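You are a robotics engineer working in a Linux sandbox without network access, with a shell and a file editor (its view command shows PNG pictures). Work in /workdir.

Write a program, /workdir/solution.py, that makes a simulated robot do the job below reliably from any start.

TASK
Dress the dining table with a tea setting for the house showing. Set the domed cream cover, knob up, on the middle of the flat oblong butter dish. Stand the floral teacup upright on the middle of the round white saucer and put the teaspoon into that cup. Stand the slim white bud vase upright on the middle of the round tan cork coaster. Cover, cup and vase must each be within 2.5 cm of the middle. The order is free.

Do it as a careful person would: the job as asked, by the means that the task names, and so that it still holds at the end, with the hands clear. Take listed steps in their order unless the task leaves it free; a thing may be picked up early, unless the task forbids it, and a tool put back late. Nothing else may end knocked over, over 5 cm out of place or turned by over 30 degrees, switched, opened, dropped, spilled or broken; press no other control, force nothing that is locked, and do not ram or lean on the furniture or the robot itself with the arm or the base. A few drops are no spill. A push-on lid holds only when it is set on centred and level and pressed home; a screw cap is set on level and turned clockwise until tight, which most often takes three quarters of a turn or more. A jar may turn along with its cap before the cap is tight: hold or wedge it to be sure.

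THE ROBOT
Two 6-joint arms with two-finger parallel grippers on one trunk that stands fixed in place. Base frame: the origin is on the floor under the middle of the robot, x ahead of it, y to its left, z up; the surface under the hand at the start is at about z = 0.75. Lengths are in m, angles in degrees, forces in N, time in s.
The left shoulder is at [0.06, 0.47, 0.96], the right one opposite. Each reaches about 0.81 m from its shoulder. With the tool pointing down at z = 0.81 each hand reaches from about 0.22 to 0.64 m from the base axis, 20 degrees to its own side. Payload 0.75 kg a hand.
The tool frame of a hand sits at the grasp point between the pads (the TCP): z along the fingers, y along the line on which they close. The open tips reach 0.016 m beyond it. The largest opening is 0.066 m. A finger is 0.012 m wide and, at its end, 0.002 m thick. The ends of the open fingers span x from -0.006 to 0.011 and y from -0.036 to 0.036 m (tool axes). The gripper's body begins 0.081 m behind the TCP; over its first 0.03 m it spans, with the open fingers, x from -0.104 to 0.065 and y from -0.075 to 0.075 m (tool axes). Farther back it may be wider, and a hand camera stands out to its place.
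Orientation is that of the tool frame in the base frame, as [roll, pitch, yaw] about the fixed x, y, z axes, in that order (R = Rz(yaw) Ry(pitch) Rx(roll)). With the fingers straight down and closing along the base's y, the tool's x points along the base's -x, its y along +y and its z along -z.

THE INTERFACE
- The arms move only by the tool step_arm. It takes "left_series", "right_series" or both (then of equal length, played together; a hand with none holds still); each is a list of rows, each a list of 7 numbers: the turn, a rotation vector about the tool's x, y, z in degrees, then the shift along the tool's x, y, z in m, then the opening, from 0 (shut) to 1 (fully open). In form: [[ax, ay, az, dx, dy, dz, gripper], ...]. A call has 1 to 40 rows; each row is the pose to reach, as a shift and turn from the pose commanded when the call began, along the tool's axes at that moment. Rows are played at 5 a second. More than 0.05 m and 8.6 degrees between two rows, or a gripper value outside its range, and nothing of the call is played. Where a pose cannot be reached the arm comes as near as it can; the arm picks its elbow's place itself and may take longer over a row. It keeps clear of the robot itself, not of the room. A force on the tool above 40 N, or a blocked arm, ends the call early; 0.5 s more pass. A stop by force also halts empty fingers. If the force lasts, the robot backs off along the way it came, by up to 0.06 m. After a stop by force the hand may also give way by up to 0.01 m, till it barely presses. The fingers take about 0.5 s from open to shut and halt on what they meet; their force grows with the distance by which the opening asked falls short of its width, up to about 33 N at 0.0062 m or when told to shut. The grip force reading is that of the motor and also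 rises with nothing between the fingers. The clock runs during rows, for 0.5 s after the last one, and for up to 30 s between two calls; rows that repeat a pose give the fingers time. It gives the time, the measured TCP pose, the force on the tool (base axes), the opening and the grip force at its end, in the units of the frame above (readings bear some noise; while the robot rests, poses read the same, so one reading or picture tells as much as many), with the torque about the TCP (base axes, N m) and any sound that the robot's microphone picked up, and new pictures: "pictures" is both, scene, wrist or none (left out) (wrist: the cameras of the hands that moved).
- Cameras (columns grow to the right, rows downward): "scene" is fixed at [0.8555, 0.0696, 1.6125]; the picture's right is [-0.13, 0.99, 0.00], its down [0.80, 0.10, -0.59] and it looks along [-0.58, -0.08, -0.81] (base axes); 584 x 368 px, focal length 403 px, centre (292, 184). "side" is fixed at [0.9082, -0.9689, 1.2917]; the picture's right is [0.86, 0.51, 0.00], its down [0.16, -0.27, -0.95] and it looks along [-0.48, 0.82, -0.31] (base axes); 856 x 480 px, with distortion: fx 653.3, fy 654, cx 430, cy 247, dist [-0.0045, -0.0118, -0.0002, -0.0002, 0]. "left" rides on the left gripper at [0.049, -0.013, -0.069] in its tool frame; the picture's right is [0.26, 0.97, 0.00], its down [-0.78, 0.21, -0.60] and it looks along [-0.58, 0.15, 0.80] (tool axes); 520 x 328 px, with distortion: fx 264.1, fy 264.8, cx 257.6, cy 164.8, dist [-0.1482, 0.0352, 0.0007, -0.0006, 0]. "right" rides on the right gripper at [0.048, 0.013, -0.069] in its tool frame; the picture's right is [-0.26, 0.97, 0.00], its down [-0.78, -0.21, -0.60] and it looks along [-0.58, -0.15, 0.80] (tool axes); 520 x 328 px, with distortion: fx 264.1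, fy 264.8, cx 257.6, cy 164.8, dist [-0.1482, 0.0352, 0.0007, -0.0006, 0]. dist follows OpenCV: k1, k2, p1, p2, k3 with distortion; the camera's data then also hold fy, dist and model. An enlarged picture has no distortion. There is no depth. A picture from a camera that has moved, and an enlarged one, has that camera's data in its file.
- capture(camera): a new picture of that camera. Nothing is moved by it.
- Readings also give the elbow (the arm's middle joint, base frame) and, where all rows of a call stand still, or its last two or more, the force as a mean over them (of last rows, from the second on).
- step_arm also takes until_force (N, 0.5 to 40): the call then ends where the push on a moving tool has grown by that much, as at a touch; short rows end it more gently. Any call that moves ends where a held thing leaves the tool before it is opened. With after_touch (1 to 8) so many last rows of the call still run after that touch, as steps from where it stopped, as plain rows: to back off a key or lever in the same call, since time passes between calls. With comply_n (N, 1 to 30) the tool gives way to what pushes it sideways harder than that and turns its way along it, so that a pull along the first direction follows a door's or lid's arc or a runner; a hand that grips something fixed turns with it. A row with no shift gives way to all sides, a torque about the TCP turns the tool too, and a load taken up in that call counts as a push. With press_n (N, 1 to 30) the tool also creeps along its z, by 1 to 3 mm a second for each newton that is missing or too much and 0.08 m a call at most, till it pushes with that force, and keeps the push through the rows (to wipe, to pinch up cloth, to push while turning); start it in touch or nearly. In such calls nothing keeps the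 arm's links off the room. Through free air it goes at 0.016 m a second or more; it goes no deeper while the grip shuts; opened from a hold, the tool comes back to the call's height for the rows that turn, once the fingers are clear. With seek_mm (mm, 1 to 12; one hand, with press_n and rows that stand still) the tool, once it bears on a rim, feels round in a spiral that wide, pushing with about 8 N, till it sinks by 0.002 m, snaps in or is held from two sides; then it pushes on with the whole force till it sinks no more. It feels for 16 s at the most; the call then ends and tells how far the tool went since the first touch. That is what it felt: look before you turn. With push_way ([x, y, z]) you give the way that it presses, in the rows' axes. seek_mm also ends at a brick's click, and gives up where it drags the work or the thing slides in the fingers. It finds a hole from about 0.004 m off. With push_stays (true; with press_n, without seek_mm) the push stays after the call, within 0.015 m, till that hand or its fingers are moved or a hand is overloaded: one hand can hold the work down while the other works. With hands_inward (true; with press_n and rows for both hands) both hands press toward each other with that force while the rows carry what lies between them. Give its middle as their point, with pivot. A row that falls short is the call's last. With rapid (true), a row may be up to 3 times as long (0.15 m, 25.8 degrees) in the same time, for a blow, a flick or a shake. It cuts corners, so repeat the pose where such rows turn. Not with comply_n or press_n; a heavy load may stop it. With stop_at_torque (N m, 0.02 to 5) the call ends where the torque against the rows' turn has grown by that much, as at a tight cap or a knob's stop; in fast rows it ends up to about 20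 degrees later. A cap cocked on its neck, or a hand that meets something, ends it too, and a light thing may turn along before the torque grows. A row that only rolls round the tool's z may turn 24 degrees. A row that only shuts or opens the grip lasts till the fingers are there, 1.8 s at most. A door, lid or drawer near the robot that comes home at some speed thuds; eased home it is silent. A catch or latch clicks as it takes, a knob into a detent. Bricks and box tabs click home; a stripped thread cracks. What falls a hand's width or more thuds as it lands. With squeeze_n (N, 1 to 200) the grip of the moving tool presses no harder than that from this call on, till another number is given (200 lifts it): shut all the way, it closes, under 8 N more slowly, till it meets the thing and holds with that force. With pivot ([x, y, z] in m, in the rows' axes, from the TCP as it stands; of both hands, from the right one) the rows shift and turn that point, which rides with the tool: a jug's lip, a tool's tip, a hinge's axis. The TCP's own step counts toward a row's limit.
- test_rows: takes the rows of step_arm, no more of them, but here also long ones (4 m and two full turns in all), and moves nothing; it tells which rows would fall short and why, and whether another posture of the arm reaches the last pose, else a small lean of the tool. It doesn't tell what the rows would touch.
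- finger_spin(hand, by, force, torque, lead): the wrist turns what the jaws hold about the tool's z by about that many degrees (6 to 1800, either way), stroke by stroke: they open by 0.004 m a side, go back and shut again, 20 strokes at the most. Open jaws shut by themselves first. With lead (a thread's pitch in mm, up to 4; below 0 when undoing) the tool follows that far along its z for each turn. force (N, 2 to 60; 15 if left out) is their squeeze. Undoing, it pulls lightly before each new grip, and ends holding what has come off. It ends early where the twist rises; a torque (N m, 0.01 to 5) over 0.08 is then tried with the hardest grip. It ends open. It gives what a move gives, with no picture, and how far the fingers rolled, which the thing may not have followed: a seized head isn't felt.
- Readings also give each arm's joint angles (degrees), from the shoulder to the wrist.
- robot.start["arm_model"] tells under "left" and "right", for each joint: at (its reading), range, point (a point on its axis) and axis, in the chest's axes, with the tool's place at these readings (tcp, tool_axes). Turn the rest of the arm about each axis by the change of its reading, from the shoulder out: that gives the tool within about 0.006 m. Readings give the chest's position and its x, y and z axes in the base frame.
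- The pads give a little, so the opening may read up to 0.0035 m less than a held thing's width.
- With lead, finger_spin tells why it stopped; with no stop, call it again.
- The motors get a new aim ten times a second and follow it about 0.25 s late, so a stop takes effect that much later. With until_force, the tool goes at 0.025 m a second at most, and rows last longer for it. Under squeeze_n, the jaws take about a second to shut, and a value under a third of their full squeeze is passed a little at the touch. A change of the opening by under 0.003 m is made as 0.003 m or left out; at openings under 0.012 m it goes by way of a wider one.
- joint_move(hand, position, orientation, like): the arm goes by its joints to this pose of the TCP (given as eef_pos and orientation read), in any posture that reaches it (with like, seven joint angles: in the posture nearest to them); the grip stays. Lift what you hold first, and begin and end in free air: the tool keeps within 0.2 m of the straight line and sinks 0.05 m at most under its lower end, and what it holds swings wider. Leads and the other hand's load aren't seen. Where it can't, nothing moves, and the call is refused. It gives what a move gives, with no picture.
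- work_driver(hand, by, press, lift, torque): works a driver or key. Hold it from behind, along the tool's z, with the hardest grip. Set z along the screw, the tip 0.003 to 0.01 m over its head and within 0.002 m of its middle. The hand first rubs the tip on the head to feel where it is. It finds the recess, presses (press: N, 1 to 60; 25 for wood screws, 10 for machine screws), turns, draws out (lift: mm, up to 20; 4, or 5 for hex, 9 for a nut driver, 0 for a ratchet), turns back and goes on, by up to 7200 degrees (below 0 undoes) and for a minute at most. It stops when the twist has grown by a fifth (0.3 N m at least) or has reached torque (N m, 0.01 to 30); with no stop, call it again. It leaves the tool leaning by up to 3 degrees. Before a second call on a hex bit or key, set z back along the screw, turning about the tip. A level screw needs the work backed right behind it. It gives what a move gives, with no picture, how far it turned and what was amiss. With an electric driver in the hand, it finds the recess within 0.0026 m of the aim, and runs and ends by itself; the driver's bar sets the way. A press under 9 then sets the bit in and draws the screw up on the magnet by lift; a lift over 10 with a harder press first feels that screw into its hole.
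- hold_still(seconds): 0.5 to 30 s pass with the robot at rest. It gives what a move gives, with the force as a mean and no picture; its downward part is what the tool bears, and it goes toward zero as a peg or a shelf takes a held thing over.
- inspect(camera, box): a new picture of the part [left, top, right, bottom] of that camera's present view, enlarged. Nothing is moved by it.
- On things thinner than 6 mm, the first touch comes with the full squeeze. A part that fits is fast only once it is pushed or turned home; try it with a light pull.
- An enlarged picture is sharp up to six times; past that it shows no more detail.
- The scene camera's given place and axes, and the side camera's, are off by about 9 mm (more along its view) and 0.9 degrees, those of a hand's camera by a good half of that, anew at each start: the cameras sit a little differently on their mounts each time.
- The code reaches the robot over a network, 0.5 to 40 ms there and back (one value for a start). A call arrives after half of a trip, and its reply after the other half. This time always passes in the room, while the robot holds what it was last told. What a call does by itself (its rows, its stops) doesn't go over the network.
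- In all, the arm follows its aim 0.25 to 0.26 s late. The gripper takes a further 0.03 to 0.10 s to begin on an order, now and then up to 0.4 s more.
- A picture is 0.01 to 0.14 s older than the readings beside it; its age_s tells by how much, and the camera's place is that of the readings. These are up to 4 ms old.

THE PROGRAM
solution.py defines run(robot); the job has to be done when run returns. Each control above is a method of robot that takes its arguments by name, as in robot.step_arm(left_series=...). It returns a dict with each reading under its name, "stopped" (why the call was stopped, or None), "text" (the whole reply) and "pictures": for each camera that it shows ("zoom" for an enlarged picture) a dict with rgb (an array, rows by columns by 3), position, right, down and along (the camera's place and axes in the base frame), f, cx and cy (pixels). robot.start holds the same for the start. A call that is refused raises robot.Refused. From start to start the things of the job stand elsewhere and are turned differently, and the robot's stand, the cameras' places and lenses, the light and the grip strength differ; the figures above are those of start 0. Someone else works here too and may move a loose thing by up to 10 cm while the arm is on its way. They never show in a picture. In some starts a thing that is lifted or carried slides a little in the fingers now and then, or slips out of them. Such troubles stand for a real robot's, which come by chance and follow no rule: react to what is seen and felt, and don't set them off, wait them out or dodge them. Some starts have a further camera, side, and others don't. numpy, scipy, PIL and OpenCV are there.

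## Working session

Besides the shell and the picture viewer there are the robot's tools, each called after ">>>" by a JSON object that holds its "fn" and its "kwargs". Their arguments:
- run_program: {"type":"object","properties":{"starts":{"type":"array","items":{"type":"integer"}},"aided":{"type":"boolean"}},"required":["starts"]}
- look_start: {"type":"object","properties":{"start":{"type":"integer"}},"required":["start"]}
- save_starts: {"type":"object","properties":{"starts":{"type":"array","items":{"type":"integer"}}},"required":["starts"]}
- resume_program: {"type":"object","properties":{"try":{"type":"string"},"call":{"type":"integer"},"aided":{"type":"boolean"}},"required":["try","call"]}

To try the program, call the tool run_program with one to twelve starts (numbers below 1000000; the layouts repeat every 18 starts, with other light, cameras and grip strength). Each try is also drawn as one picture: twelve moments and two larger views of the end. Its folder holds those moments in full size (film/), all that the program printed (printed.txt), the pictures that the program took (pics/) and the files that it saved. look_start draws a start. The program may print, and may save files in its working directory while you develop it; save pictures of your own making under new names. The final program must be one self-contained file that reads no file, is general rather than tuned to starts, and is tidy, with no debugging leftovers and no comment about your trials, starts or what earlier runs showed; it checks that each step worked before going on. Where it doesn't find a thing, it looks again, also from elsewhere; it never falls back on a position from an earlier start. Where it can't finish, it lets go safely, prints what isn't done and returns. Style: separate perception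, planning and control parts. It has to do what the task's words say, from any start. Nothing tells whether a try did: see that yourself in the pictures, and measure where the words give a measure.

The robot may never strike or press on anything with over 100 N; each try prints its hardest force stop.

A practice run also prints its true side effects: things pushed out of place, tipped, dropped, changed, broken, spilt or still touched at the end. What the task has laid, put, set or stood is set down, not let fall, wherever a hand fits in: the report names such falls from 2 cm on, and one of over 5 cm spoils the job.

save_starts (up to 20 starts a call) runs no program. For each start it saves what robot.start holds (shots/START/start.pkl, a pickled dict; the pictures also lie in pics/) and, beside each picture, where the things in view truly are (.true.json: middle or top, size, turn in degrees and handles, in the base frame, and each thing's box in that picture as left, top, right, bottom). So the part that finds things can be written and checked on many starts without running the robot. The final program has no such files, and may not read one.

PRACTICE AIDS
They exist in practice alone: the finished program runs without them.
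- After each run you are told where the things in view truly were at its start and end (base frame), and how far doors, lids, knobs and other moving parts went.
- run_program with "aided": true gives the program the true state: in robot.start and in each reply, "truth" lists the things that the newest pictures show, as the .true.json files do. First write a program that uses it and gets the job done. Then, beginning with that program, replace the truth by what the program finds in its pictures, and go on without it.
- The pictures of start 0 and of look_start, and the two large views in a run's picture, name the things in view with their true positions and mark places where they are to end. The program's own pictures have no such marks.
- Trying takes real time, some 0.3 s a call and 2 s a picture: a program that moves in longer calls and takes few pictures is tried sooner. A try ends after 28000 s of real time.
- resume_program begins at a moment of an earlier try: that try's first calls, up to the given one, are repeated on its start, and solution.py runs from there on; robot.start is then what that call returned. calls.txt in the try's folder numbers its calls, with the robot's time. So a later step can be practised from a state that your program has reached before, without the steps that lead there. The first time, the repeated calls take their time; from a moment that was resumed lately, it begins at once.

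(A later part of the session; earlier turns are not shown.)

```bash
cd /workdir && cat src/20_perception.py
```

```text
# ======================================================================================
# Perception: outlines against edges
# ======================================================================================

EDGE_NOISE = 2.0         # pixels; large, since neighbouring points of an outline err alike
SPOT = 0.12              # the side of a square of the table that is searched in one go


class Belief:
    """A pose whose twist from the prior is Gaussian. A fit changes pose and covariance.

    doubt is the prior's covariance, or its six standard deviations.
    """

    def __init__(self, pose, doubt=np.ones(6)):
        self.pose = self.prior = pose
        self.covariance = self.doubt = np.diag(doubt ** 2) if doubt.ndim == 1 else doubt
        self.weight = np.linalg.inv(self.doubt)


def camera_pose(picture):
    axes = np.c_[picture["right"], picture["down"], picture["along"]]
    return frame(picture["position"], Rotation.from_matrix(axes).as_matrix())


class View:
    """A picture without distortion, with its camera at carrier.pose @ mount.

    Its screens may stand in front of the things. Each is a solid, its pose on the carrier and a margin.
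    """

    def __init__(self, picture, carrier, mount=np.eye(4)):
        self.carrier, self.mount, self.screens = carrier, mount, []
        self.focal, self.centre = picture["f"], np.array([picture["cx"], picture["cy"]]) - 0.5
        rgb = picture["rgb"]
        valid = np.ones(rgb.shape[:2], np.uint8)
        if picture.get("dist") is not None:
            border = np.array([40, 20])
            lens = self._matrix(picture.get("fy", self.focal))
            self.centre = self.centre + border
            size = tuple(int(n) for n in np.array(rgb.shape[1::-1]) + 2 * border)
            maps = cv2.initUndistortRectifyMap(lens, np.asarray(picture["dist"], float), None,
                                               self._matrix(self.focal), size, cv2.CV_32FC1)
            valid = cv2.remap(valid, *maps, cv2.INTER_NEAREST)
            rgb = cv2.remap(rgb, *maps, cv2.INTER_CUBIC, borderMode=cv2.BORDER_REPLICATE)
        self.valid = cv2.erode(valid, np.ones((7, 7), np.uint8), borderValue=0)
        self.image = cv2.GaussianBlur(rgb.astype(np.float32), (0, 0), 0.8)
        self._directions, self._contrasts = {}, {}

    def _matrix(self, focal_y):
        return np.array([[self.focal, 0, self.centre[0]], [0, focal_y, self.centre[1]], [0, 0, 1]])

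    @property
    def pose(self):
        return self.carrier.pose @ self.mount

    def screened(self, bodies, margin):
        self.screens = self.screens + [(solid, inverse(self.carrier.pose) @ pose, margin) for solid, pose in bodies]
        return self

    def project(self, local):
        """Pixels of points that are given in the camera's frame."""
        return self.centre.astype(local.dtype) + self.focal * local[..., :2] / np.maximum(local[..., 2:], 0.005)

    def pixels(self, points):
        return self.project(carry(inverse(self.pose), points))

    def pixel_size(self, point):
        return max(carry(inverse(self.pose), point)[2], 0.05) / self.focal

    def shows(self, points, others=()):
        """For each point, whether it is in the picture and neither the robot nor other bodies hide it."""
        seen = sample(self.valid, self.pixels(points)[None], cv2.INTER_NEAREST)[0] > 0
        screens = [(solid, self.carrier.pose @ pose, margin) for solid, pose, margin in self.screens]
        eye = self.pose[:3, 3]
        for solid, pose, margin in screens + [(solid, pose, 0.002) for solid, pose in others]:
            if seen.any():
                back = inverse(pose)
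                seen[seen] = ~solid.hides(carry(back, eye), carry(back, points[seen]), margin)
        return seen

    def without(self, poses):
        """A mask of the picture without these things, their shadows and the screens."""
        mask = self.valid.copy()
        bodies = [(solid, pose, 0.012) for name in poses for solid, pose in bodies_of(name, poses[name])]
        for solid, pose, margin in bodies + [(solid, self.carrier.pose @ pose, 0) for solid, pose, _ in self.screens]:
            corners = carry(pose, solid.corners)
            if carry(inverse(self.pose), corners)[:, 2].max() > 0.01:
                points = np.vstack([corners, corners - margin * UP])
                hull = cv2.convexHull(np.clip(self.pixels(points), -9999, 9999).astype(np.int32))
                cv2.fillConvexPoly(mask, hull, 0)
                cv2.polylines(mask, [hull], True, 0, int(margin / self.pixel_size(pose[:3, 3])) + 3)
        return mask

    def directions(self, blur):
        """Per pixel: the edge's direction as a doubled angle, and the direction of growing brightness.

        Both are normalised, so that faint and strong edges count nearly alike and grain hardly at all.
        """
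        if blur not in self._directions:
            dx, dy = (cv2.Sobel(self.image, cv2.CV_32F, *order, scale=1 / 8) for order in ((1, 0), (0, 1)))
            energy = (dx * dx + dy * dy).mean(2) + 2.5 ** 2
            maps = np.dstack([(dx * dx - dy * dy).mean(2) / energy, (2 * dx * dy).mean(2) / energy,
                              dx.mean(2) / np.sqrt(energy), dy.mean(2) / np.sqrt(energy)])
            self._directions[blur] = cv2.GaussianBlur(maps * self.valid[..., None], (0, 0), blur)
        return self._directions[blur]

    def contrast(self, pixel_size):
        """Per pixel, from 0 to 1: how far its colour stands out from that of the few centimetres around it."""
        window = int(np.clip(0.003 / pixel_size, 1, 8)) * 16 + 1
        if window not in self._contrasts:
            ground = cv2.medianBlur(np.clip(self.image, 0, 255).astype(np.uint8), window).astype(np.float32)
            gap = (length(self.image - ground) / (length(ground) + 100)) ** 2
            self._contrasts[window] = cv2.GaussianBlur(gap / (gap + 0.1 ** 2) * self.valid, (0, 0), 0.7)
        return self._contrasts[window]


def sample(image, pixels, method=cv2.INTER_LINEAR):
    if not pixels.size:
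        return np.zeros(pixels.shape[:2] + image.shape[2:], image.dtype)
    return cv2.remap(image, np.clip(pixels, -9, 9999).astype(np.float32), None, method)


def depth_inside(polygon, pixels):
    """How far the pixels lie inside a convex polygon."""
    sides = np.roll(polygon, -1, 0) - polygon
    inward = np.c_[-sides[:, 1], sides[:, 0]] / (length(sides)[:, None] + 1e-12)
    return (pixels @ inward.T - np.sum(polygon * inward, 1) + 1e3 * (length(sides) < 1e-6)).min(1)


class Outline:
    """Points of a shape that make edges in a view, with their normals in the picture.

    The normals point away from the bright side, where that is known.
    """

    def __init__(self, shape, pose, view, count=100):
        local = inverse(view.pose) @ pose
        loops = []
        for corners in [solid.corners for solid in shape.solids] + shape.rims:
            pixels = view.project(carry(local, corners))
            order = cv2.convexHull(pixels.astype(np.float32), returnPoints=False)[:, 0]
            loops.append((corners[order], pixels[order]))
        whole = cv2.convexHull(np.vstack([polygon for _, polygon in loops]).astype(np.float32))
        self.step = max(2.0, cv2.arcLength(whole, True) / count)
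        points, normals, owners = [], [], []
        for index, (corners, polygon) in enumerate(loops):
            sides = np.roll(polygon, -1, 0) - polygon
            lengths = length(sides) + 1e-9
            ends = np.cumsum(lengths)
            along = np.arange(self.step / 2, ends[-1], self.step)
            side = np.searchsorted(ends, along)
            share = 1 - (ends[side] - along) / lengths[side]
            points.append(corners[side] + share[:, None] * (np.roll(corners, -1, 0) - corners)[side])
            normals.append(np.c_[sides[side, 1], -sides[side, 0]] / lengths[side, None])
            owners.append(np.full(len(side), index))
        self.points, self.normals, owners = np.vstack(points), np.vstack(normals), np.concatenate(owners)
        mouth = len(shape.solids)
        self.normals[owners > mouth] *= -1
        self.bright = (owners != mouth) & (shape.tone == "white")
        beside = view.project(carry(local, self.points)) + 0.5 * self.normals
        outer = carry(local, self.points)[:, 2] > 0.02
        for index in range(mouth):
            outer &= (owners >= mouth) | (owners == index) | (depth_inside(loops[index][1], beside) < 0)
        if len(loops) > mouth + 1:
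            wall = 0.004 / view.pixel_size(pose[:3, 3])
            outer &= (owners <= mouth) | (depth_inside(loops[mouth][1], beside) > wall)
        self.total = max(1, outer.sum())
        self.keep(outer)

    def keep(self, mask):
        self.points, self.normals, self.bright = self.points[mask], self.normals[mask], self.bright[mask]
        return self

    def agreement(self, view, pixels, blur):
        """How well each row of pixels, one row for each trial pose, runs along edges."""
        x, y = self.normals.T
        doubled, brighter = 1 - 0.5 * self.bright, -0.5 * self.bright
        wanted = np.c_[doubled * (x * x - y * y), doubled * 2 * x * y, brighter * x, brighter * y]
        found = sample(view.directions(blur), pixels)
        return found.reshape(len(pixels), -1) @ wanted.astype(np.float32).ravel()

    def nearest_edges(self, view, pixels, slack):
        """For each point, the offset along its normal to the likeliest edge, and that edge's weight."""
        offsets = around(3 * slack + 2, 0.5)
        lines = pixels[:, None] + offsets[:, None] * self.normals[:, None]
        tangents = np.c_[-self.normals[:, 1], self.normals[:, 0]][:, None]
        colours = sum(sample(view.image, lines + side * tangents) for side in (-1, 0, 1)) / 3
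        fall = colours[:, :-2] - colours[:, 2:]
        strength = length(fall) / np.sqrt(3) * np.where(self.bright[:, None] & (fall.sum(2) < 0), 0.4, 1)
        before, here, after = strength[:, :-2], strength[:, 1:-1], strength[:, 2:]
        peak, offsets = (here > before) & (here >= after), offsets[2:-2]
        best = (peak * np.sqrt(here) * np.exp(-0.5 * (offsets / (1.5 * slack)) ** 2)).argmax(1)
        before, here, after, peak = (a[np.arange(len(best)), best] for a in (before, here, after, peak))
        between = 0.25 * np.clip((before - after) / np.minimum(before - 2 * here + after, -1e-6), -1, 1)
        return offsets[best] + between, peak * here ** 2 / (here ** 2 + 16)


def upright_bodies(poses, but=None):
    """The bodies of the things that are tall enough to hide others."""
    return [body for name, pose in poses.items() if name != but and not SHAPES[name].flat
            for body in bodies_of(name, pose)]


def seen_outline(view, name, poses, count=100):
    """The part of a thing's outline that the view shows, among the other things at their poses."""
    outline = Outline(SHAPES[name], poses[name], view, count)
    return outline.keep(view.shows(carry(poses[name], outline.points), upright_bodies(poses, name)))


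def leap(belief, matches, blurs):
    """Move a belief to the best of many poses drawn from it, where it is too far off to be adjusted."""
    random, pairs = np.random.default_rng(0), [pair for pair in matches() if len(pair[2].points)]
    best, start, reach = np.zeros((1, 6)), belief.pose, 1.4
    for blur in blurs:
        twists = best[random.integers(len(best), size=2500)]
        twists[50:] += reach * random.standard_normal((len(twists) - 50, 6)) @ np.linalg.cholesky(belief.doubt).T
        poses = np.tile(start, (len(twists), 1, 1))
        poses[:, :3, :3] = Rotation.from_rotvec(twists[:, 3:]).as_matrix() @ start[:3, :3]
        poses[:, :3, 3] += twists[:, :3]
        scores = -0.2 * np.sum(twists @ belief.weight * twists, 1)
        for view, owner, outline in pairs:
            if owner is belief:
                local = inverse(view.pose) @ poses
            else:
                local = inverse(view.mount) @ np.linalg.inv(poses) @ owner.pose
            local = local.astype(np.float32)
            points = outline.points.astype(np.float32) @ local[:, :3, :3].swapaxes(1, 2) + local[:, None, :3, 3]
            scores += outline.agreement(view, view.project(points), blur)
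        best, reach = twists[np.argsort(-scores)[:60]], 0.3 * reach
    belief.pose = nudged(start, best[0])


def adjust(free, matches, slacks):
    """Move the free beliefs till outlines lie on edges.

    matches() lists (view, belief, outline). slacks are the pixel errors expected, one for each round.
    """
    size = 6 * len(free)
    slots = {belief: np.arange(6) + 6 * index for index, belief in enumerate(free)}
    unused = np.arange(6) + size
    for slack in slacks:
        normal, pull = np.zeros((size + 6, size + 6)), np.zeros(size + 6)
        for belief, slot in slots.items():
            normal[np.ix_(slot, slot)] += belief.weight
            pull[slot] -= belief.weight @ difference(belief.pose, belief.prior)
        for view, belief, outline in matches():
            if len(outline.points) < 4:
                continue
            points = carry(belief.pose, outline.points)
            local = carry(inverse(view.pose), points)
            offsets, weights = outline.nearest_edges(view, view.project(local), slack)
            weights = weights / (1 + (offsets / slack) ** 2) ** 1.5 / EDGE_NOISE ** 2
            slope = np.c_[outline.normals, -np.sum(outline.normals * local[:, :2], 1) / local[:, 2]]
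            slope = (slope * view.focal / local[:, 2:]) @ view.pose[:3, :3].T
            jacobian = np.c_[slope, np.cross(points - belief.pose[:3, 3], slope),
                             -slope, -np.cross(points - view.carrier.pose[:3, 3], slope)]
            slot = np.r_[slots.get(belief, unused), slots.get(view.carrier, unused)]
            normal[np.ix_(slot, slot)] += jacobian.T @ (jacobian * weights[:, None])
            pull[slot] += jacobian.T @ (weights * offsets)
        covariance = np.linalg.inv(normal[:size, :size])
        step = covariance @ pull[:size]
        for belief, slot in slots.items():
            belief.pose = nudged(belief.pose, step[slot])
            belief.covariance = covariance[np.ix_(slot, slot)]


def matcher(views, beliefs, others):
    """The matches of the things that have beliefs; the other things only hide them."""
    def matches():
        poses = {**others, **{name: belief.pose for name, belief in beliefs.items()}}
        return [(view, belief, seen_outline(view, name, poses)) for view in views for name, belief in beliefs.items()]
    return matches


def true_mount(picture, mount, opening):
    """Where a hand camera truly sits, from the fingers in its picture."""
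    belief = Belief(mount, spread(0.005, 0.25))
    view, tips = View(picture, belief), [Belief(pose) for pose in finger_poses(opening)]

    def matches():
        outlines = [Outline(FINGER_TIP, tip.pose, view) for tip in tips]
        return [(view, tip, outline.keep(outline.points[:, 2] > -0.028)) for tip, outline in zip(tips, outlines)]
    leap(belief, matches, (2.5, 1.5, 1, 1))
    adjust([belief], matches, (3, 3, 2, 2, 1.5, 1.5, 1))
    return belief.pose


def evidence(view, name, poses):
    """The share of a thing's outline that the view shows, and the share of that which lies on edges."""
    outline = seen_outline(view, name, poses)
    if len(outline.points) < 8:
        return 0.0, 0.0
    pixels = view.pixels(carry(poses[name], outline.points))
    slack = np.clip(0.0008 / view.pixel_size(poses[name][:3, 3]), 0.7, 3.0)
    lines = pixels[:, None] + np.linspace(-slack, slack, 5)[:, None] * outline.normals[:, None]
    x, y = outline.normals.T[:, :, None]
    found = sample(view.directions(0.5), lines)
    along = (found[..., 0] * (x * x - y * y) + found[..., 1] * 2 * x * y).max(1)
    offsets, weights = outline.nearest_edges(view, pixels, 2.0 * slack)
    on_edge = np.clip(along / 0.6, 0, 1) * np.where(weights > 0, np.exp(-0.5 * (offsets / (2 * slack)) ** 2), 0)
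    return len(outline.points) / outline.total, float(on_edge.mean())


def support(views, name, poses):
    """The same over several views: the sum of the shares shown, and the mean share on edges."""
    shown, on_edges = np.transpose([evidence(view, name, poses) for view in views])
    return shown.sum(), shown @ on_edges / max(shown.sum(), 1e-6)


def seen_from_close(views, name, poses):
    return any(view.pixel_size(poses[name][:3, 3]) < 0.0016 and evidence(view, name, poses)[0] > 0.15 for view in views)


def crowding(view, name, poses):
    """The share of a thing's picture that other things take up too."""
    free = view.without({other: pose for other, pose in poses.items() if other != name})
    return 1 - sample(free, view.pixels(carry(poses[name], SHAPES[name].skin))[None], cv2.INTER_NEAREST).mean()


def tone_fits(view, name, poses):
    """Whether the colour within the outline suits the thing: only the coaster is tan."""
    shape = SHAPES[name]
    points = carry(poses[name], 0.8 * shape.skin + 0.2 * shape.skin.mean(0))
    points = points[view.shows(points, upright_bodies(poses, name))]
    if shape.tone == "dark or shiny" or len(points) < 20:
        return True
    red, _, blue = np.median(sample(view.image, view.pixels(points)[None])[0], 0)
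    return ((red - blue) / (red + 10) > 0.155) == (shape.tone == "tan")


def spoon_score(view, contrast, pose, moves):
    """For each move of the spoon, how much its bowl and its stem stand out, against what lies around them."""
    def mean(xs, ys, z):
        local = carry(inverse(view.pose) @ pose, grid(xs, ys, [z]) / 1000).astype(np.float32)
        return sample(contrast, view.project(local + moves)).mean(1)
    bowl = mean((32, 42, 52, 62), (-7, 0, 7), 8) - mean((35, 47, 60), (-25, 25), 4)
    stem = (mean((-66, -56, -46, -36), [0], 2) + mean((-25, -12, 0, 12), [0], 8)) / 2
    stem -= mean((-60, -35, -10, 10), (-15, 15), 2)
    beyond = mean((-105, -95, -85, 85, 95, 105), (-3, 3), 2)
    return bowl + stem - 0.5 * abs(bowl - stem) - beyond


def search(view, name, rest, spots, others, keep=4):
    """The best poses for a thing that lies as rest says, at any yaw near any of the spots."""
    shape = SHAPES[name]
    period = shape.period if tilt_of(rest) < 1 else 360
    yaws = np.arange(0, period, 30 if name == "cup" else 8) if period else [0]
    screens, to_camera, trials = upright_bodies(others), inverse(view.pose), []
    unclaimed = view.without(others if name == "spoon" else {})
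    for x, y in spots:
        size = view.pixel_size((x, y, TABLE_Z))
        blur = 1.5 if size > 0.0012 else 3.0
        step = max(0.003, 1.5 * blur * size)
        shifts = grid(around(SPOT / 2, step), around(SPOT / 2, step), [0])
        shifts = shifts[view.shows(shifts + (x, y, TABLE_Z + shape.height / 2), screens) | shape.flat]
        if not view.shows(shifts + (x, y, TABLE_Z + shape.height / 2)).any():
            continue
        moves = (shifts @ to_camera[:3, :3].T).astype(np.float32)[:, None]
        contrast = view.contrast(size) * unclaimed if name == "spoon" else None
        for yaw in yaws:
            pose = standing(x, y, yaw) @ rest
            outline = Outline(shape, pose, view, 50)
            if len(outline.points):
                local = carry(to_camera @ pose, outline.points).astype(np.float32)
                scores = outline.agreement(view, view.project(local + moves), blur) / outline.total
                if name == "spoon":
                    scores = scores + spoon_score(view, contrast, pose, moves)
                trials.append((scores.max(), shifted(pose, shifts[scores.argmax()])))
    best = []
    for _, pose in sorted(trials, key=lambda trial: -trial[0]):
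        if len(best) < keep and all(length(pose[:3, 3] - other[:3, 3]) > 0.025 or
                                    abs(wrapped(yaw_of(pose) - yaw_of(other), period or 1)) > 25 for other in best):
            best.append(pose)
    return best
```

```bash
cd /workdir && cat src/25_scene.py
```

```text
# ======================================================================================
# Perception: the scene
# ======================================================================================

SURE, LIKELY = 0.72, 0.6                   # shares of an outline that lie on edges
WHOLE_TABLE = grid(np.arange(0.26, 0.8, SPOT), np.arange(-0.48, 0.55, SPOT))
IN_GRIP = spread((0.004, 0.002, 0.004), (5, 7, 4))     # how far a held thing may have slid, in tool axes


def spots_near(pose):
    return pose[:2, 3] + grid((-SPOT / 2, SPOT / 2), (-SPOT / 2, SPOT / 2))


def apart(pose, other):
    return length(pose[:2, 3] - other[:2, 3])


def grounded(name, pose, poses):
    """The pose with its lowest point on the table, or on the flat thing that it stands in."""
    floors = [FLOORS[base] for base in FLOORS if base in poses and name not in FLOORS
              and apart(pose, poses[base]) < SHAPES[base].inner]
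    return shifted(pose, (TABLE_Z + max(floors, default=0) - lowest(name, pose)) * UP)


def resting_belief(name, pose, poses, shift, yaw):
    """A thing on the bare table is level; one that touches a flat thing, or is not upright, need not be."""
    propped = name not in FLOORS and any(
        base in poses and apart(pose, poses[base]) < SHAPES[base].radius + SHAPES[name].inner for base in FLOORS)
    if name == "spoon" and in_cup(pose, poses):
        return Belief(pose, spread(0.004, 5))
    height, tilt = (0.001, 1.5) if propped or tilt_of(pose) > 1 else (1e-4, 0.01)
    return Belief(pose, spread((shift, shift, height), (tilt, tilt, yaw)))


def levelled(name, pose, poses):
    """A thing that seems to lean only a little is taken to stand level."""
    return grounded(name, standing(*pose[:2, 3], yaw_of(pose)), poses) if tilt_of(pose) < 4 else pose


def held_belief(tool, grip, doubt):
    """A held thing slides and turns about the fingers."""
    pose, axes = tool @ grip, tool[:3, :3]
    lever = np.cross(axes.T, pose[:3, 3] - tool[:3, 3]).T
    to_twist = np.block([[axes, lever], [np.zeros((3, 3)), axes]])
    return Belief(pose, to_twist @ np.diag(doubt ** 2) @ to_twist.T)


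def in_cup(spoon, poses):
    """Whether the spoon's bowl is down in the cup."""
    if "cup" not in poses:
        return False
    x, y, z = carry(inverse(poses["cup"]) @ spoon, SPOON_BOWL)
    return np.hypot(x, y) < 0.035 and z < 0.05 and spoon[2, 0] < -0.3


def riders(name, poses):
    """What goes along when this thing is moved, with its pose in the thing's frame."""
    if name == "cup" and "spoon" in poses and in_cup(poses["spoon"], poses):
        return {"spoon": inverse(poses["cup"]) @ poses["spoon"]}
    return {}


def placed(name, pose, carried):
    return {name: pose, **{rider: pose @ offset for rider, offset in carried.items()}}


def overlaps(name, pose, others):
    """Whether the thing would stand where another of its kind, flat or tall, does."""
    return any(SHAPES[other].flat == SHAPES[name].flat and "spoon" not in (name, other) and
               apart(pose, others[other]) < 0.9 * (SHAPES[name].inner + SHAPES[other].inner) for other in others)


class Scene:
    """Where the things rest, and what the cameras make of it."""

    def __init__(self, robot, hands):
        self.robot, self.hands, self.poses = robot, hands, {}
        self.lenses = {name: picture for name, picture in robot.start["pictures"].items() if name not in HANDS}
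        self.fixed = {name: Belief(camera_pose(picture), spread(0.012, 1.0)) for name, picture in self.lenses.items()}
        self.table_points = np.zeros((0, 2))
        self.last_seen, self.carried = {}, {}

    # ---- pictures

    def view(self, camera, point=None, radius=0.13):
        """A new view; that of a fixed camera may be enlarged around a point."""
        if camera in self.hands:
            hand = self.hands[camera]
            view = View(self.robot.capture(camera=camera)["pictures"][camera], hand.belief(), hand.mount)
            view.screened(fingers(hand.pose, hand.width), 0.001)
        else:
            view = View(self._picture(camera, point, radius), self.fixed[camera])
        view.camera = camera
        return view.screened([body for side, hand in self.hands.items() if side != camera
                              for body in hand.bodies()], 0.004)

    def _picture(self, camera, point, radius):
        lens = self.lenses[camera]
        if point is not None:
            local, size = carry(inverse(self.fixed[camera].pose), point), np.array(lens["rgb"].shape[1::-1])
            middle = (lens["cx"], lens["cy"]) + lens["f"] * local[:2] / local[2]
            half = size / size[1] * min(lens["f"] * radius / abs(local[2]), size[1] / 2 - 1)
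            middle = np.clip(middle, half, size - half)
            box = [int(round(edge)) for edge in np.r_[middle - half, middle + half]]
            return self.robot.inspect(camera=camera, box=box)["pictures"]["zoom"]
        return self.robot.capture(camera=camera)["pictures"][camera]

    def everything(self):
        """The poses of the resting and of the held things."""
        return {**self.poses, **{hand.held: hand.pose @ hand.grip for hand in self.hands.values() if hand.held}}

    def picked_up(self, hand, name):
        self.carried = riders(name, self.poses)
        hand.held, hand.grip = name, inverse(hand.pose) @ self.poses[name]
        self.poses = {other: pose for other, pose in self.poses.items() if other not in (name, *self.carried)}

    def released(self, hand):
        self.poses.update(placed(hand.held, hand.pose @ hand.grip, self.carried))
        hand.held = None

    def lost(self, hand):
        self.last_seen.update(placed(hand.held, hand.pose @ hand.grip, self.carried))
        hand.held = None

    # ---- fitting

    def align(self, view):
        """Bring a camera's belief near the truth, by the resting things."""
        view.carrier.pose = view.carrier.prior
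        beliefs = {name: Belief(pose) for name, pose in self.poses.items()}
        matches = matcher([view], beliefs, self.everything())
        if beliefs and np.trace(view.carrier.doubt) > 0.005 ** 2:
            leap(view.carrier, matches, (6, 4, 2.5, 1.5))
            adjust([view.carrier], matches, (3, 2, 2))

    def register(self, views, shift=0.003, grip_doubt=IN_GRIP):
        """Fit the cameras and the known things to the views together; gives the poses of the things.

        Things that are seen only from afar stay where they are, unless the shift is a wide one.
        """
        beliefs = {name: resting_belief(name, levelled(name, pose, self.poses), self.poses, shift, 3)
                   if shift > 0.01 or seen_from_close(views, name, self.poses) else Belief(pose, spread(2e-4, 0.1))
                   for name, pose in self.poses.items()}
        for view in views:
            hand = self.hands.get(view.camera)
            if hand and hand.held:
                beliefs[hand.held] = held = held_belief(view.carrier.pose, hand.grip, grip_doubt)
                leap(held, matcher([view], {hand.held: held}, self.poses), (6, 4, 2.5, 1.5))
        carriers = list(dict.fromkeys(view.carrier for view in views))
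        adjust(carriers + list(beliefs.values()), matcher(views, beliefs, self.everything()), (3, 3, 2, 2, 1.5, 1.5))
        return {**self.everything(), **{name: belief.pose for name, belief in beliefs.items()}}

    def commit(self, views, poses):
        """Keep what a fit has found."""
        self.poses = {name: poses[name] for name in self.poses}
        self.last_seen.update(self.poses)
        for camera, view in {view.camera: view for view in views}.items():
            if camera in self.fixed:
                self.fixed[camera] = Belief(view.carrier.pose, view.carrier.covariance + np.diag(spread(5e-4, 0.05) ** 2))
                continue
            hand = self.hands[camera]
            hand.learn(view.carrier)
            if hand.held:
                hand.grip = inverse(hand.pose) @ poses[hand.held]

    # ---- finding

    def refined(self, views, name, pose):
        """The pose near this one that fits the views best, and its support."""
        others = {other: at for other, at in self.everything().items() if other != name}
        for slacks in ((3, 2), (2, 1.5, 1.5)):
            pose = pose if name == "spoon" and in_cup(pose, others) else grounded(name, pose, others)
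            belief = resting_belief(name, pose, others, 0.01, 15)
            adjust([belief], matcher(views, {name: belief}, others), slacks)
            pose = belief.pose
        poses = {**others, name: pose}
        shown, on_edges = support(views, name, poses)
        possible = shown > 0.3 and not overlaps(name, pose, others) and tone_fits(views[0], name, poses)
        if name == "spoon":   # thin as it is, it also fits along the edges of other things
            on_edges *= 1.15 if in_cup(pose, others) else 1 - 0.2 * crowding(views[0], name, poses)
        return pose, on_edges * possible

    def find(self, views, name, spots, rests=None, judges=()):
        """The likeliest pose of a thing near the spots in the views, and its support in them and the judges."""
        others = {other: at for other, at in self.everything().items() if other != name}
        trials = [pose for view in views for rest in rests or RESTS[name][:1]
                  for pose in search(view, name, rest, spots, others)]
        if name == "spoon" and "cup" in others and length(spots - others["cup"][:2, 3]).min() < SPOT:
            leaning = [others["cup"] @ spoon_in_cup(azimuth, settled=True) for azimuth in range(0, 360, 4)]
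            trials += sorted(leaning, key=lambda pose: -support(views, name, {**others, name: pose})[1])[:2]
        views = [*views, *judges]
        found = sorted((self.refined(views, name, pose) for pose in trials), key=lambda pair: -pair[1])
        if name == "spoon":
            found = self._from_close(views, name, [pose for pose, on_edges in found if on_edges > 0.5])
        pose, on_edges = found[0] if found else (None, 0.0)
        if name == "cup" and on_edges > LIKELY:
            pose = self._turned_to_handle(views, pose)
        return pose, on_edges

    def _turned_to_handle(self, views, cup):
        """The cup's turn shows only in its handle, so try them all; in doubt it has not turned."""
        views, former = views + [self.view("scene", cup[:3, 3], 0.09)], self.last_seen.get("cup", cup)

        def score(pose):
            as_before = abs(wrapped(yaw_of(pose) - yaw_of(former))) < 15
            return support(views, "cup", {**self.everything(), "cup": pose})[1] + 0.015 * as_before
        cup = self.refined(views, "cup", cup)[0]
        return max((cup @ frame(rotation=turn("z", yaw)) for yaw in range(0, 360, 10)), key=score)

    def _from_close(self, views, name, poses):
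        """Judge the first few distinct poses again with an enlarged picture of each."""
        found = []
        for pose in poses:
            if len(found) < 4 and all(apart(pose, other) > 0.01 for other, _ in found):
                found.append(self.refined(views + [self.view("scene", pose[:3, 3], 0.09)], name, pose))
                if found[-1][1] > SURE:
                    break
        return sorted(found, key=lambda pair: -pair[1])

    def follow(self, views, watched, poses):
        """Search again for things that the views don't show where they were; tells whether that changed any.

        A watched thing is searched for at any doubt, another only if it has clearly gone.
        """
        changed = False
        for name in [name for name in SHAPES if name in self.poses and (name in watched or name != "spoon")]:
            shown, on_edges = support(views, name, poses)
            if shown > 0.35 and on_edges < (SURE if name in watched else 0.5):
                pose, better = self.find(views, name, spots_near(self.poses[name]))
                if better > max(LIKELY, on_edges + 0.1):
                    self.poses[name], changed = pose, True
                elif on_edges < 0.4:
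                    del self.poses[name]
                    changed = True
        return changed

    def update(self, views, watched):
        """Fit everything to the views, and follow things that were moved."""
        for view in views:
            self.align(view)
        poses = self.register(views)
        if self.follow(views, watched, poses):
            for view in views:
                self.align(view)
            poses = self.register(views)
        return poses

    def look(self, hand, subject, point=None):
        """Look with a hand's camera and the scene camera; tells whether the subject is where it is believed."""
        views = [self.view("scene", point), self.view(hand.side)]
        poses = self.update(views, [BASES[subject] if hand.held else subject])
        if hand.held and evidence(views[1], subject, poses)[1] < SURE:
            before = support(views, subject, poses)[1]
            poses = self.register(views, grip_doubt=3 * IN_GRIP)
            if support(views, subject, poses)[1] < before + 0.03:
                poses = self.register(views)
        self.commit(views, poses)
        if subject not in poses:
            return False
        shown, on_edges = support(views, subject, poses)
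        return shown > 0.1 and on_edges > 0.5

    def survey(self):
        """With the hands out of the way, check every thing and search for those that are missing."""
        views = []
        for camera in ("scene", "left", "right", "side"):
            if camera == "side" and (camera not in self.fixed or len(self.everything()) == len(SHAPES)):
                continue
            views.append(self.view(camera))
            self.align(views[-1])
            if self.poses:
                self.poses = self.register(views, 0.02)
            if camera == "right":
                self.follow(views, SHAPES, self.poses)
            for name in SHAPES:
                if name not in self.everything() and (name != "spoon" or camera in ("right", "side")):
                    self.recover(views, name)
        self.commit(views, self.register(views, 0.02))
        footprints = [carry(pose, 0.8 * SHAPES[name].corners)[:, :2] for name, pose in self.poses.items()]
        self.table_points = np.vstack([self.table_points] + footprints)

    def recover(self, views, name):
        """Search for a missing thing: near where it was, then anywhere, then in enlarged pictures."""
        def searches():
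            if name in self.last_seen:
                yield self.find(views, name, spots_near(self.last_seen[name]), RESTS[name])
            yield self.find(views, name, WHOLE_TABLE)
            if len(views) == 3:
                for x, y in grid((0.33, 0.57), (-0.12, 0.12, -0.36, 0.36)):
                    tile = self.view("scene", (x, y, TABLE_Z), 0.17)
                    yield self.find([tile], name, spots_near(standing(x, y)), RESTS[name], views)
        best = (None, 0.0)
        for found in searches():
            best = max(best, found, key=lambda pair: pair[1])
            if best[1] > SURE:
                break
        if best[1] > LIKELY:
            self.poses[name] = best[0]
```

```bash
cd /workdir && cat src/30_kinematics.py src/35_planning.py
```

```text
# ======================================================================================
# Kinematics
# ======================================================================================

TOOL_IN_LINK = np.array([[0, 0, 1], [0, 1, 0], [-1, 0, 0]], float)
JOINT_LOW = np.radians([-150, 9, 8, -165, 12, -168])
JOINT_HIGH = np.radians([150, 150, 150, 165, 120, 168])


def about(axis, angles):
    """Rotation matrices about one axis (0, 1 or 2) for an array of angles in radians."""
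    first, second = (axis + 1) % 3, (axis + 2) % 3
    matrices = np.zeros(np.shape(angles) + (3, 3))
    matrices[..., axis, axis] = 1
    matrices[..., first, first] = matrices[..., second, second] = np.cos(angles)
    matrices[..., second, first], matrices[..., first, second] = np.sin(angles), -np.sin(angles)
    return matrices


class Arm:
    """Joints, in radians: heading, elevation, elbow bend, forearm roll, wrist pitch, tool roll."""

    def __init__(self, start, side):
        model = start["arm_model"][side]
        shoulder, elbow, wrist = (np.array(model["point"][joint]) for joint in (1, 3, 5))
        self.shoulder = np.array(start["chest position"]) + shoulder @ np.array(start["chest axes"])
        self.upper, self.fore, self.hand = length([elbow - shoulder, wrist - elbow, model["tcp"] - wrist])

    def links(self, joints):
        """The poses of upper arm, forearm and tool."""
        heading, elevation, bend, roll, pitch, twist = joints
        upper = frame(self.shoulder, about(2, heading) @ about(1, -elevation))
        fore = upper @ frame((self.upper, 0, 0), about(1, bend))
        wrist = fore @ frame((self.fore, 0, 0), about(0, roll) @ about(1, pitch) @ about(0, twist))
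        return upper, fore, wrist @ frame((self.hand, 0, 0), TOOL_IN_LINK)

    def tool(self, joints):
        return self.links(joints)[2]

    def wrist_offset(self, tools):
        return tools[..., :3, 3] - self.hand * tools[..., :3, 2] - self.shoulder

    def spare_reach(self, tools):
        return self.upper + self.fore - length(self.wrist_offset(tools))

    def joints(self, tools):
        """The joints, elbow up, for one tool pose or an array of them."""
        x, y, z = np.moveaxis(self.wrist_offset(tools), -1, 0)
        cosine = (x * x + y * y + z * z - self.upper ** 2 - self.fore ** 2) / (2 * self.upper * self.fore)
        heading, bend = np.arctan2(y, x), np.arccos(np.clip(cosine, -1, 1))
        elevation = np.arctan2(z, np.hypot(x, y)) + np.arctan2(self.fore * np.sin(bend),
                                                               self.upper + self.fore * np.cos(bend))
        wrist = about(1, elevation - bend) @ about(2, -heading) @ tools[..., :3, :3] @ TOOL_IN_LINK.T
        return np.stack([heading, elevation, bend, np.arctan2(wrist[..., 1, 0], -wrist[..., 2, 0]),
                         np.arccos(np.clip(wrist[..., 0, 0], -1, 1)),
                         np.arctan2(wrist[..., 0, 1], wrist[..., 0, 2])], -1)
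# ======================================================================================
# Planning
# ======================================================================================

OPENINGS = {"cover": 0.052, "vase": 0.064, "cup": 0.036, "spoon": 0.032}    # of the fingers on the way in and out
CARRY_HEIGHTS = (0.04, 0.10, 0.18)     # of a thing's lowest point over the table; the lowest free one is taken
HOVER_Z = TABLE_Z + 0.185              # a hand whose lowest point is here passes over everything
NEAR = 0.055                           # the length of the last, straight part of the way to a grasp


def tool_at(point, depth, azimuth, tilt, roll=0):
    """A tool that leans from the vertical and has the point between its pads, at the depth along its z."""
    rotation = turn("yxz", (180 - tilt, roll, azimuth))
    return frame(point - rotation @ (PAD_X, 0, depth), rotation)


def rim_grasp(bearing, side, tilt):
    """One finger in the cup and one outside, leaning so that the inner one lies along the wall."""
    return tool_at(turn("z", bearing) @ (0.0412, 0, 0.046), 0.014, bearing + 90 * side, tilt, 10 * side)


# Tool poses in the frame of each thing.
GRASPS = {
    "cover": np.array([tool_at((0, 0, 0.067), 0.005, azimuth, tilt)
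                       for azimuth in range(0, 360, 15) for tilt in (0, 15, 30, 40, 50)]),
    "vase": np.array([tool_at((0, 0, 0.126), 0.005, azimuth, tilt)
                      for azimuth in range(0, 360, 15) for tilt in (0, 15, 30, 45, 60)]),
    "cup": np.array([rim_grasp(bearing, side, tilt)
                     for bearing in range(60, 301, 15) for side in (1, -1) for tilt in (-15, 0, 15, 30)]),
    "spoon": np.array([tool_at((-0.030, 0, 0.005 * np.sin(np.radians(abs(tilt)))), TIP_Z, azimuth, tilt)
                       for azimuth in (0, 180) for tilt in range(-30, 41, 10)]),
}


def seats(name, poses):
    """The poses in which a thing is where the task wants it; a handle counts a little toward its middle."""
    base = poses[BASES[name]]
    if name == "spoon":
        return np.array([base @ spoon_in_cup(azimuth) for azimuth in range(0, 360, 15)])
    yaws = yaw_of(base) + np.arange(0, 360, SHAPES[name].period if name == "cover" else 15)
    return np.array([standing(*base[:2, 3], yaw, TABLE_Z + FLOORS[BASES[name]]) @ frame(-0.25 * SHAPES[name].middle)
                     for yaw in yaws])


def is_stopover(goal):
    """Seats lie higher than the bare table."""
    return goal[2, 3] < TABLE_Z + 0.002


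def backed_off(tool, distance):
    """The tool drawn back, halfway between its own axis and straight up."""
    way = UP - tool[:3, 2]
    return shifted(tool, distance * way / length(way))


def within_reach(hand, tool):
    """The pose, drawn toward the shoulder at its height if it is too far for the arm."""
    for _ in range(12):
        if hand.joints_for(tool)[0][2] > np.radians(32) and hand.arm.spare_reach(tool) > 0:
            break
        inward = -hand.arm.wrist_offset(tool) * (1, 1, 0)
        tool = shifted(tool, 0.008 * inward / length(inward))
    return tool


def bottom(bodies):
    return min(carry(pose, solid.corners)[:, 2].min() for solid, pose in bodies)


def hover_over(hand, tool):
    """A pose over everything, from which the hand's camera has the grasp in view."""
    near = backed_off(tool, NEAR)
    rise = max(0.0, HOVER_Z - bottom(gripper(near, FULL_OPENING)))
    way = -tool[:3, 2] * (1, 1, 0) + max(-tool[2, 2], 0.7) * UP
    return within_reach(hand, shifted(near, rise * way / way[2]))


def raised(hand, tool, name, grip, height):
    return within_reach(hand, shifted(tool, (TABLE_Z + height - lowest(name, tool @ grip)) * UP))


def strain(hand, tools, reserve):
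    """How awkward the tool poses are; infinite where the arm has less than the reserve, in degrees, left.

    A nearly straight elbow counts most: there the joints' friction reads as a force that stops the arm.
    """
    joints, within = hand.joints_for(tools)
    _, elevation, bend, roll, pitch, twist = np.moveaxis(np.degrees(joints), -1, 0)
    tilt = np.degrees(np.arccos(np.clip(-tools[..., 2, 2], -1, 1)))
    cost = (tilt / 35) ** 2 + (np.maximum(50 - bend, 0) / 13) ** 2 + (np.maximum(35 - pitch, 0) / 12) ** 2
    cost += (roll / 100) ** 2 + (twist / 150) ** 4
    spare = (joints > JOINT_LOW + np.radians(reserve) * np.array([1, 0.4, 2, 1, 1, 1])).all(-1)
    return np.where(within & spare & (joints < JOINT_HIGH - np.radians(reserve)).all(-1), cost, np.inf)


class Room:
    """The things that a hand and its load must keep clear of."""

    def __init__(self, poses, without=()):
        self.points = np.vstack([np.zeros((0, 3))] + [carry(pose, SHAPES[name].skin)
                                                      for name, pose in poses.items() if name not in without])

    def clears(self, bodies, margin):
        return all(solid.gap(carry(inverse(pose), self.points), margin) >= margin for solid, pose in bodies)


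class Planner:
    """Plans among the things as they rest now."""

    def __init__(self, scene):
        self.hands, self.poses, self.table_points = scene.hands, scene.poses, scene.table_points

    def room_around(self, name):
        return Room(self.poses, [name, *riders(name, self.poses)])

    def hand_fits(self, hand, name, pose, grasp, margin):
        """Whether the open hand can come to and go from a grasp of the thing at this pose."""
        others = Room({**self.poses, **placed(name, pose, riders(name, self.poses))}, [name])
        itself, tool = Room({name: pose}), pose @ grasp
        near = backed_off(tool, NEAR)
        tools = [tool, backed_off(tool, NEAR / 2), near] + line(near, hover_over(hand, tool))[1::2]
        joints, within = hand.joints_for(tools)
        if not within.all() or abs(np.diff(joints, axis=0)).max() > 0.6:
            return False
        for step, at in zip(tools, joints):
            body = [(solid, step) for solid in HAND_BODY + [HAND_CAMERA]] + [(ARM_LINK, hand.arm.links(at)[1])]
            tips = fingers(step, OPENINGS[name])
            if bottom(body) < TABLE_Z + 0.02 or bottom(tips) < TABLE_Z - 0.002:
                return False
            if not (others.clears(body, margin) and itself.clears(body, 0.007) and others.clears(tips, 0.3 * margin)):
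                return False
        return True

    def carry_path(self, hand, name, grip, start, end, margin):
        """Tool poses that carry a thing from start to a place over end, low and round what is in the way."""
        room, lean = self.room_around(name), np.zeros(3)
        lean[:2] = np.cross(UP, end[:3, 3] - start[:3, 3])[:2] / max(apart(start, end), 1e-6)
        into_cup = name == "spoon" and in_cup(end @ grip, self.poses)
        for height, bow, turns in itertools.product(CARRY_HEIGHTS, (0, 0.06, -0.06, 0.12, -0.12), (0, 1, -1)):
            first = raised(hand, start, name, grip, height)
            last = raised(hand, end, name, grip, max(height, 0.095) if into_cup else height)
            across = line(first, last, turns)
            across = [shifted(tool, bow * lean * np.sin(np.pi * (index + 1) / len(across)))
                      for index, tool in enumerate(across)]
            down = [] if into_cup else line(last, raised(hand, end, name, grip, CARRY_HEIGHTS[0]))
            path = line(start, first) + across + down
            joints, within = hand.joints_for(path)
            if not within.all() or abs(np.diff(joints, axis=0)).max() > 0.6:
                continue
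            if all(room.clears(gripper(tool, 0.03) + bodies_of(name, tool @ grip),
                               min(margin, 0.004 + 0.15 * apart(tool, start), 0.004 + 0.15 * apart(tool, end)))
                   for tool in path[::-1] if lowest(name, tool @ grip) > TABLE_Z + 0.03):
                return path
        return None

    def transfer(self, name, start, goals, grasps, reserve):
        """The easiest way to take a thing from start to one of the goals: hand, grasp, goal and path.

        grasps maps each hand to the grasps that it may use. start is None for a thing that is held.
        """
        options = []
        for hand, choice in grasps.items():
            costs = strain(hand, goals[:, None] @ choice, reserve)
            if start is not None:
                costs = costs + strain(hand, start @ choice, reserve)
            facing = (hand.pose if start is None else start @ choice)[..., :3, 1]
            costs = costs + 0.2 * (1 - np.sum((goals[:, None] @ choice)[..., :3, 1] * facing, -1))
            options += [(costs[goal, grasp], hand, grasp, goal) for goal, grasp in np.argwhere(np.isfinite(costs))]
        options.sort(key=lambda option: option[0])
        for margin in (0.025, 0.012):
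            takes, paths_tried = {}, 0
            for _, hand, index, goal in [option for option in options if option[0] < options[0][0] + 0.05 / margin]:
                grasp, goal = grasps[hand][index], goals[goal]
                if (hand, index) not in takes:
                    takes[hand, index] = start is None or self.hand_fits(hand, name, start, grasp, margin)
                if takes[hand, index] and self.hand_fits(hand, name, goal, grasp, margin):
                    tool = hand.pose if start is None else start @ grasp
                    path = self.carry_path(hand, name, inverse(grasp), tool, goal @ grasp, margin)
                    if path:
                        return hand, grasp, goal, path
                    paths_tried += 1
                    if paths_tried > 5:
                        break
        return None

    def stopovers(self, name, start, grasps, reserve):
        """Free places on the table from which a hand can take the thing to its seat, the best first."""
        table, shape, goals = ConvexHull(self.table_points).equations, SHAPES[name], seats(name, self.poses)
        spots = grid(np.arange(0.2, 0.8, 0.025), np.arange(-0.5, 0.5, 0.025))
        spots = spots[(spots @ table[:, :2].T + table[:, 2]).max(1) < -0.6 * shape.radius]
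        places = np.array([standing(x, y, yaw) for x, y in spots for yaw in np.arange(0, shape.period or 1, 30)])
        places = places.reshape(-1, 4, 4)

        def costs(hand, choice, at_other_end):
            useful = np.isfinite(at_other_end)
            both = strain(hand, places[:, None] @ choice[useful], reserve) + at_other_end[useful]
            return both.min(1, initial=np.inf)

        there = [costs(hand, choice, np.zeros(1) if start is None else strain(hand, start @ choice, reserve))
                 for hand, choice in grasps.items()]
        onward = [costs(hand, choice, strain(hand, goals[:, None] @ choice, reserve).min(0))
                  for hand, choice in self.all_grasps(name).items()]
        total = np.min(there, 0) + np.min(onward, 0)
        order = [index for index in np.argsort(total) if np.isfinite(total[index])]
        for margin in (0.025, 0.012):
            free = (places[index] for index in order if self.has_room(name, places[index], margin))
            for place in itertools.islice(free, 10):
                if self.transfer(name, place, goals, self.all_grasps(name), reserve):
                    yield place

    def has_room(self, name, place, margin):
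        """Whether the thing, with all that is under and over it, is clear of the others."""
        footprint = ConvexHull(carry(place, SHAPES[name].corners)[:, :2]).equations
        points = self.room_around(name).points[:, :2]
        return (points @ footprint[:, :2].T + footprint[:, 2]).max(1).min(initial=1) > margin

    def all_grasps(self, name):
        return {hand: GRASPS[name] for hand in self.hands.values()}

    def plan(self, name, start, grasps, reserve):
        """A transfer to the thing's seat, or else to a stopover."""
        if BASES[name] not in self.poses:
            return None
        direct = self.transfer(name, start, seats(name, self.poses), grasps, reserve)
        legs = (self.transfer(name, start, place[None], grasps, reserve)
                for place in self.stopovers(name, start, grasps, reserve))
        return direct or next(filter(None, legs), None)

    def plan_held(self, hand, intended):
        """A transfer of the held thing: to the stopover that was intended, if it was one and is still free."""
        name, grasps = hand.held, {hand: inverse(hand.grip)[None]}
        stopover = is_stopover(intended) and self.has_room(name, intended, 0.005)
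        leg = self.transfer(name, None, intended[None], grasps, 2) if stopover else None
        return leg or self.plan(name, None, grasps, 2)
```

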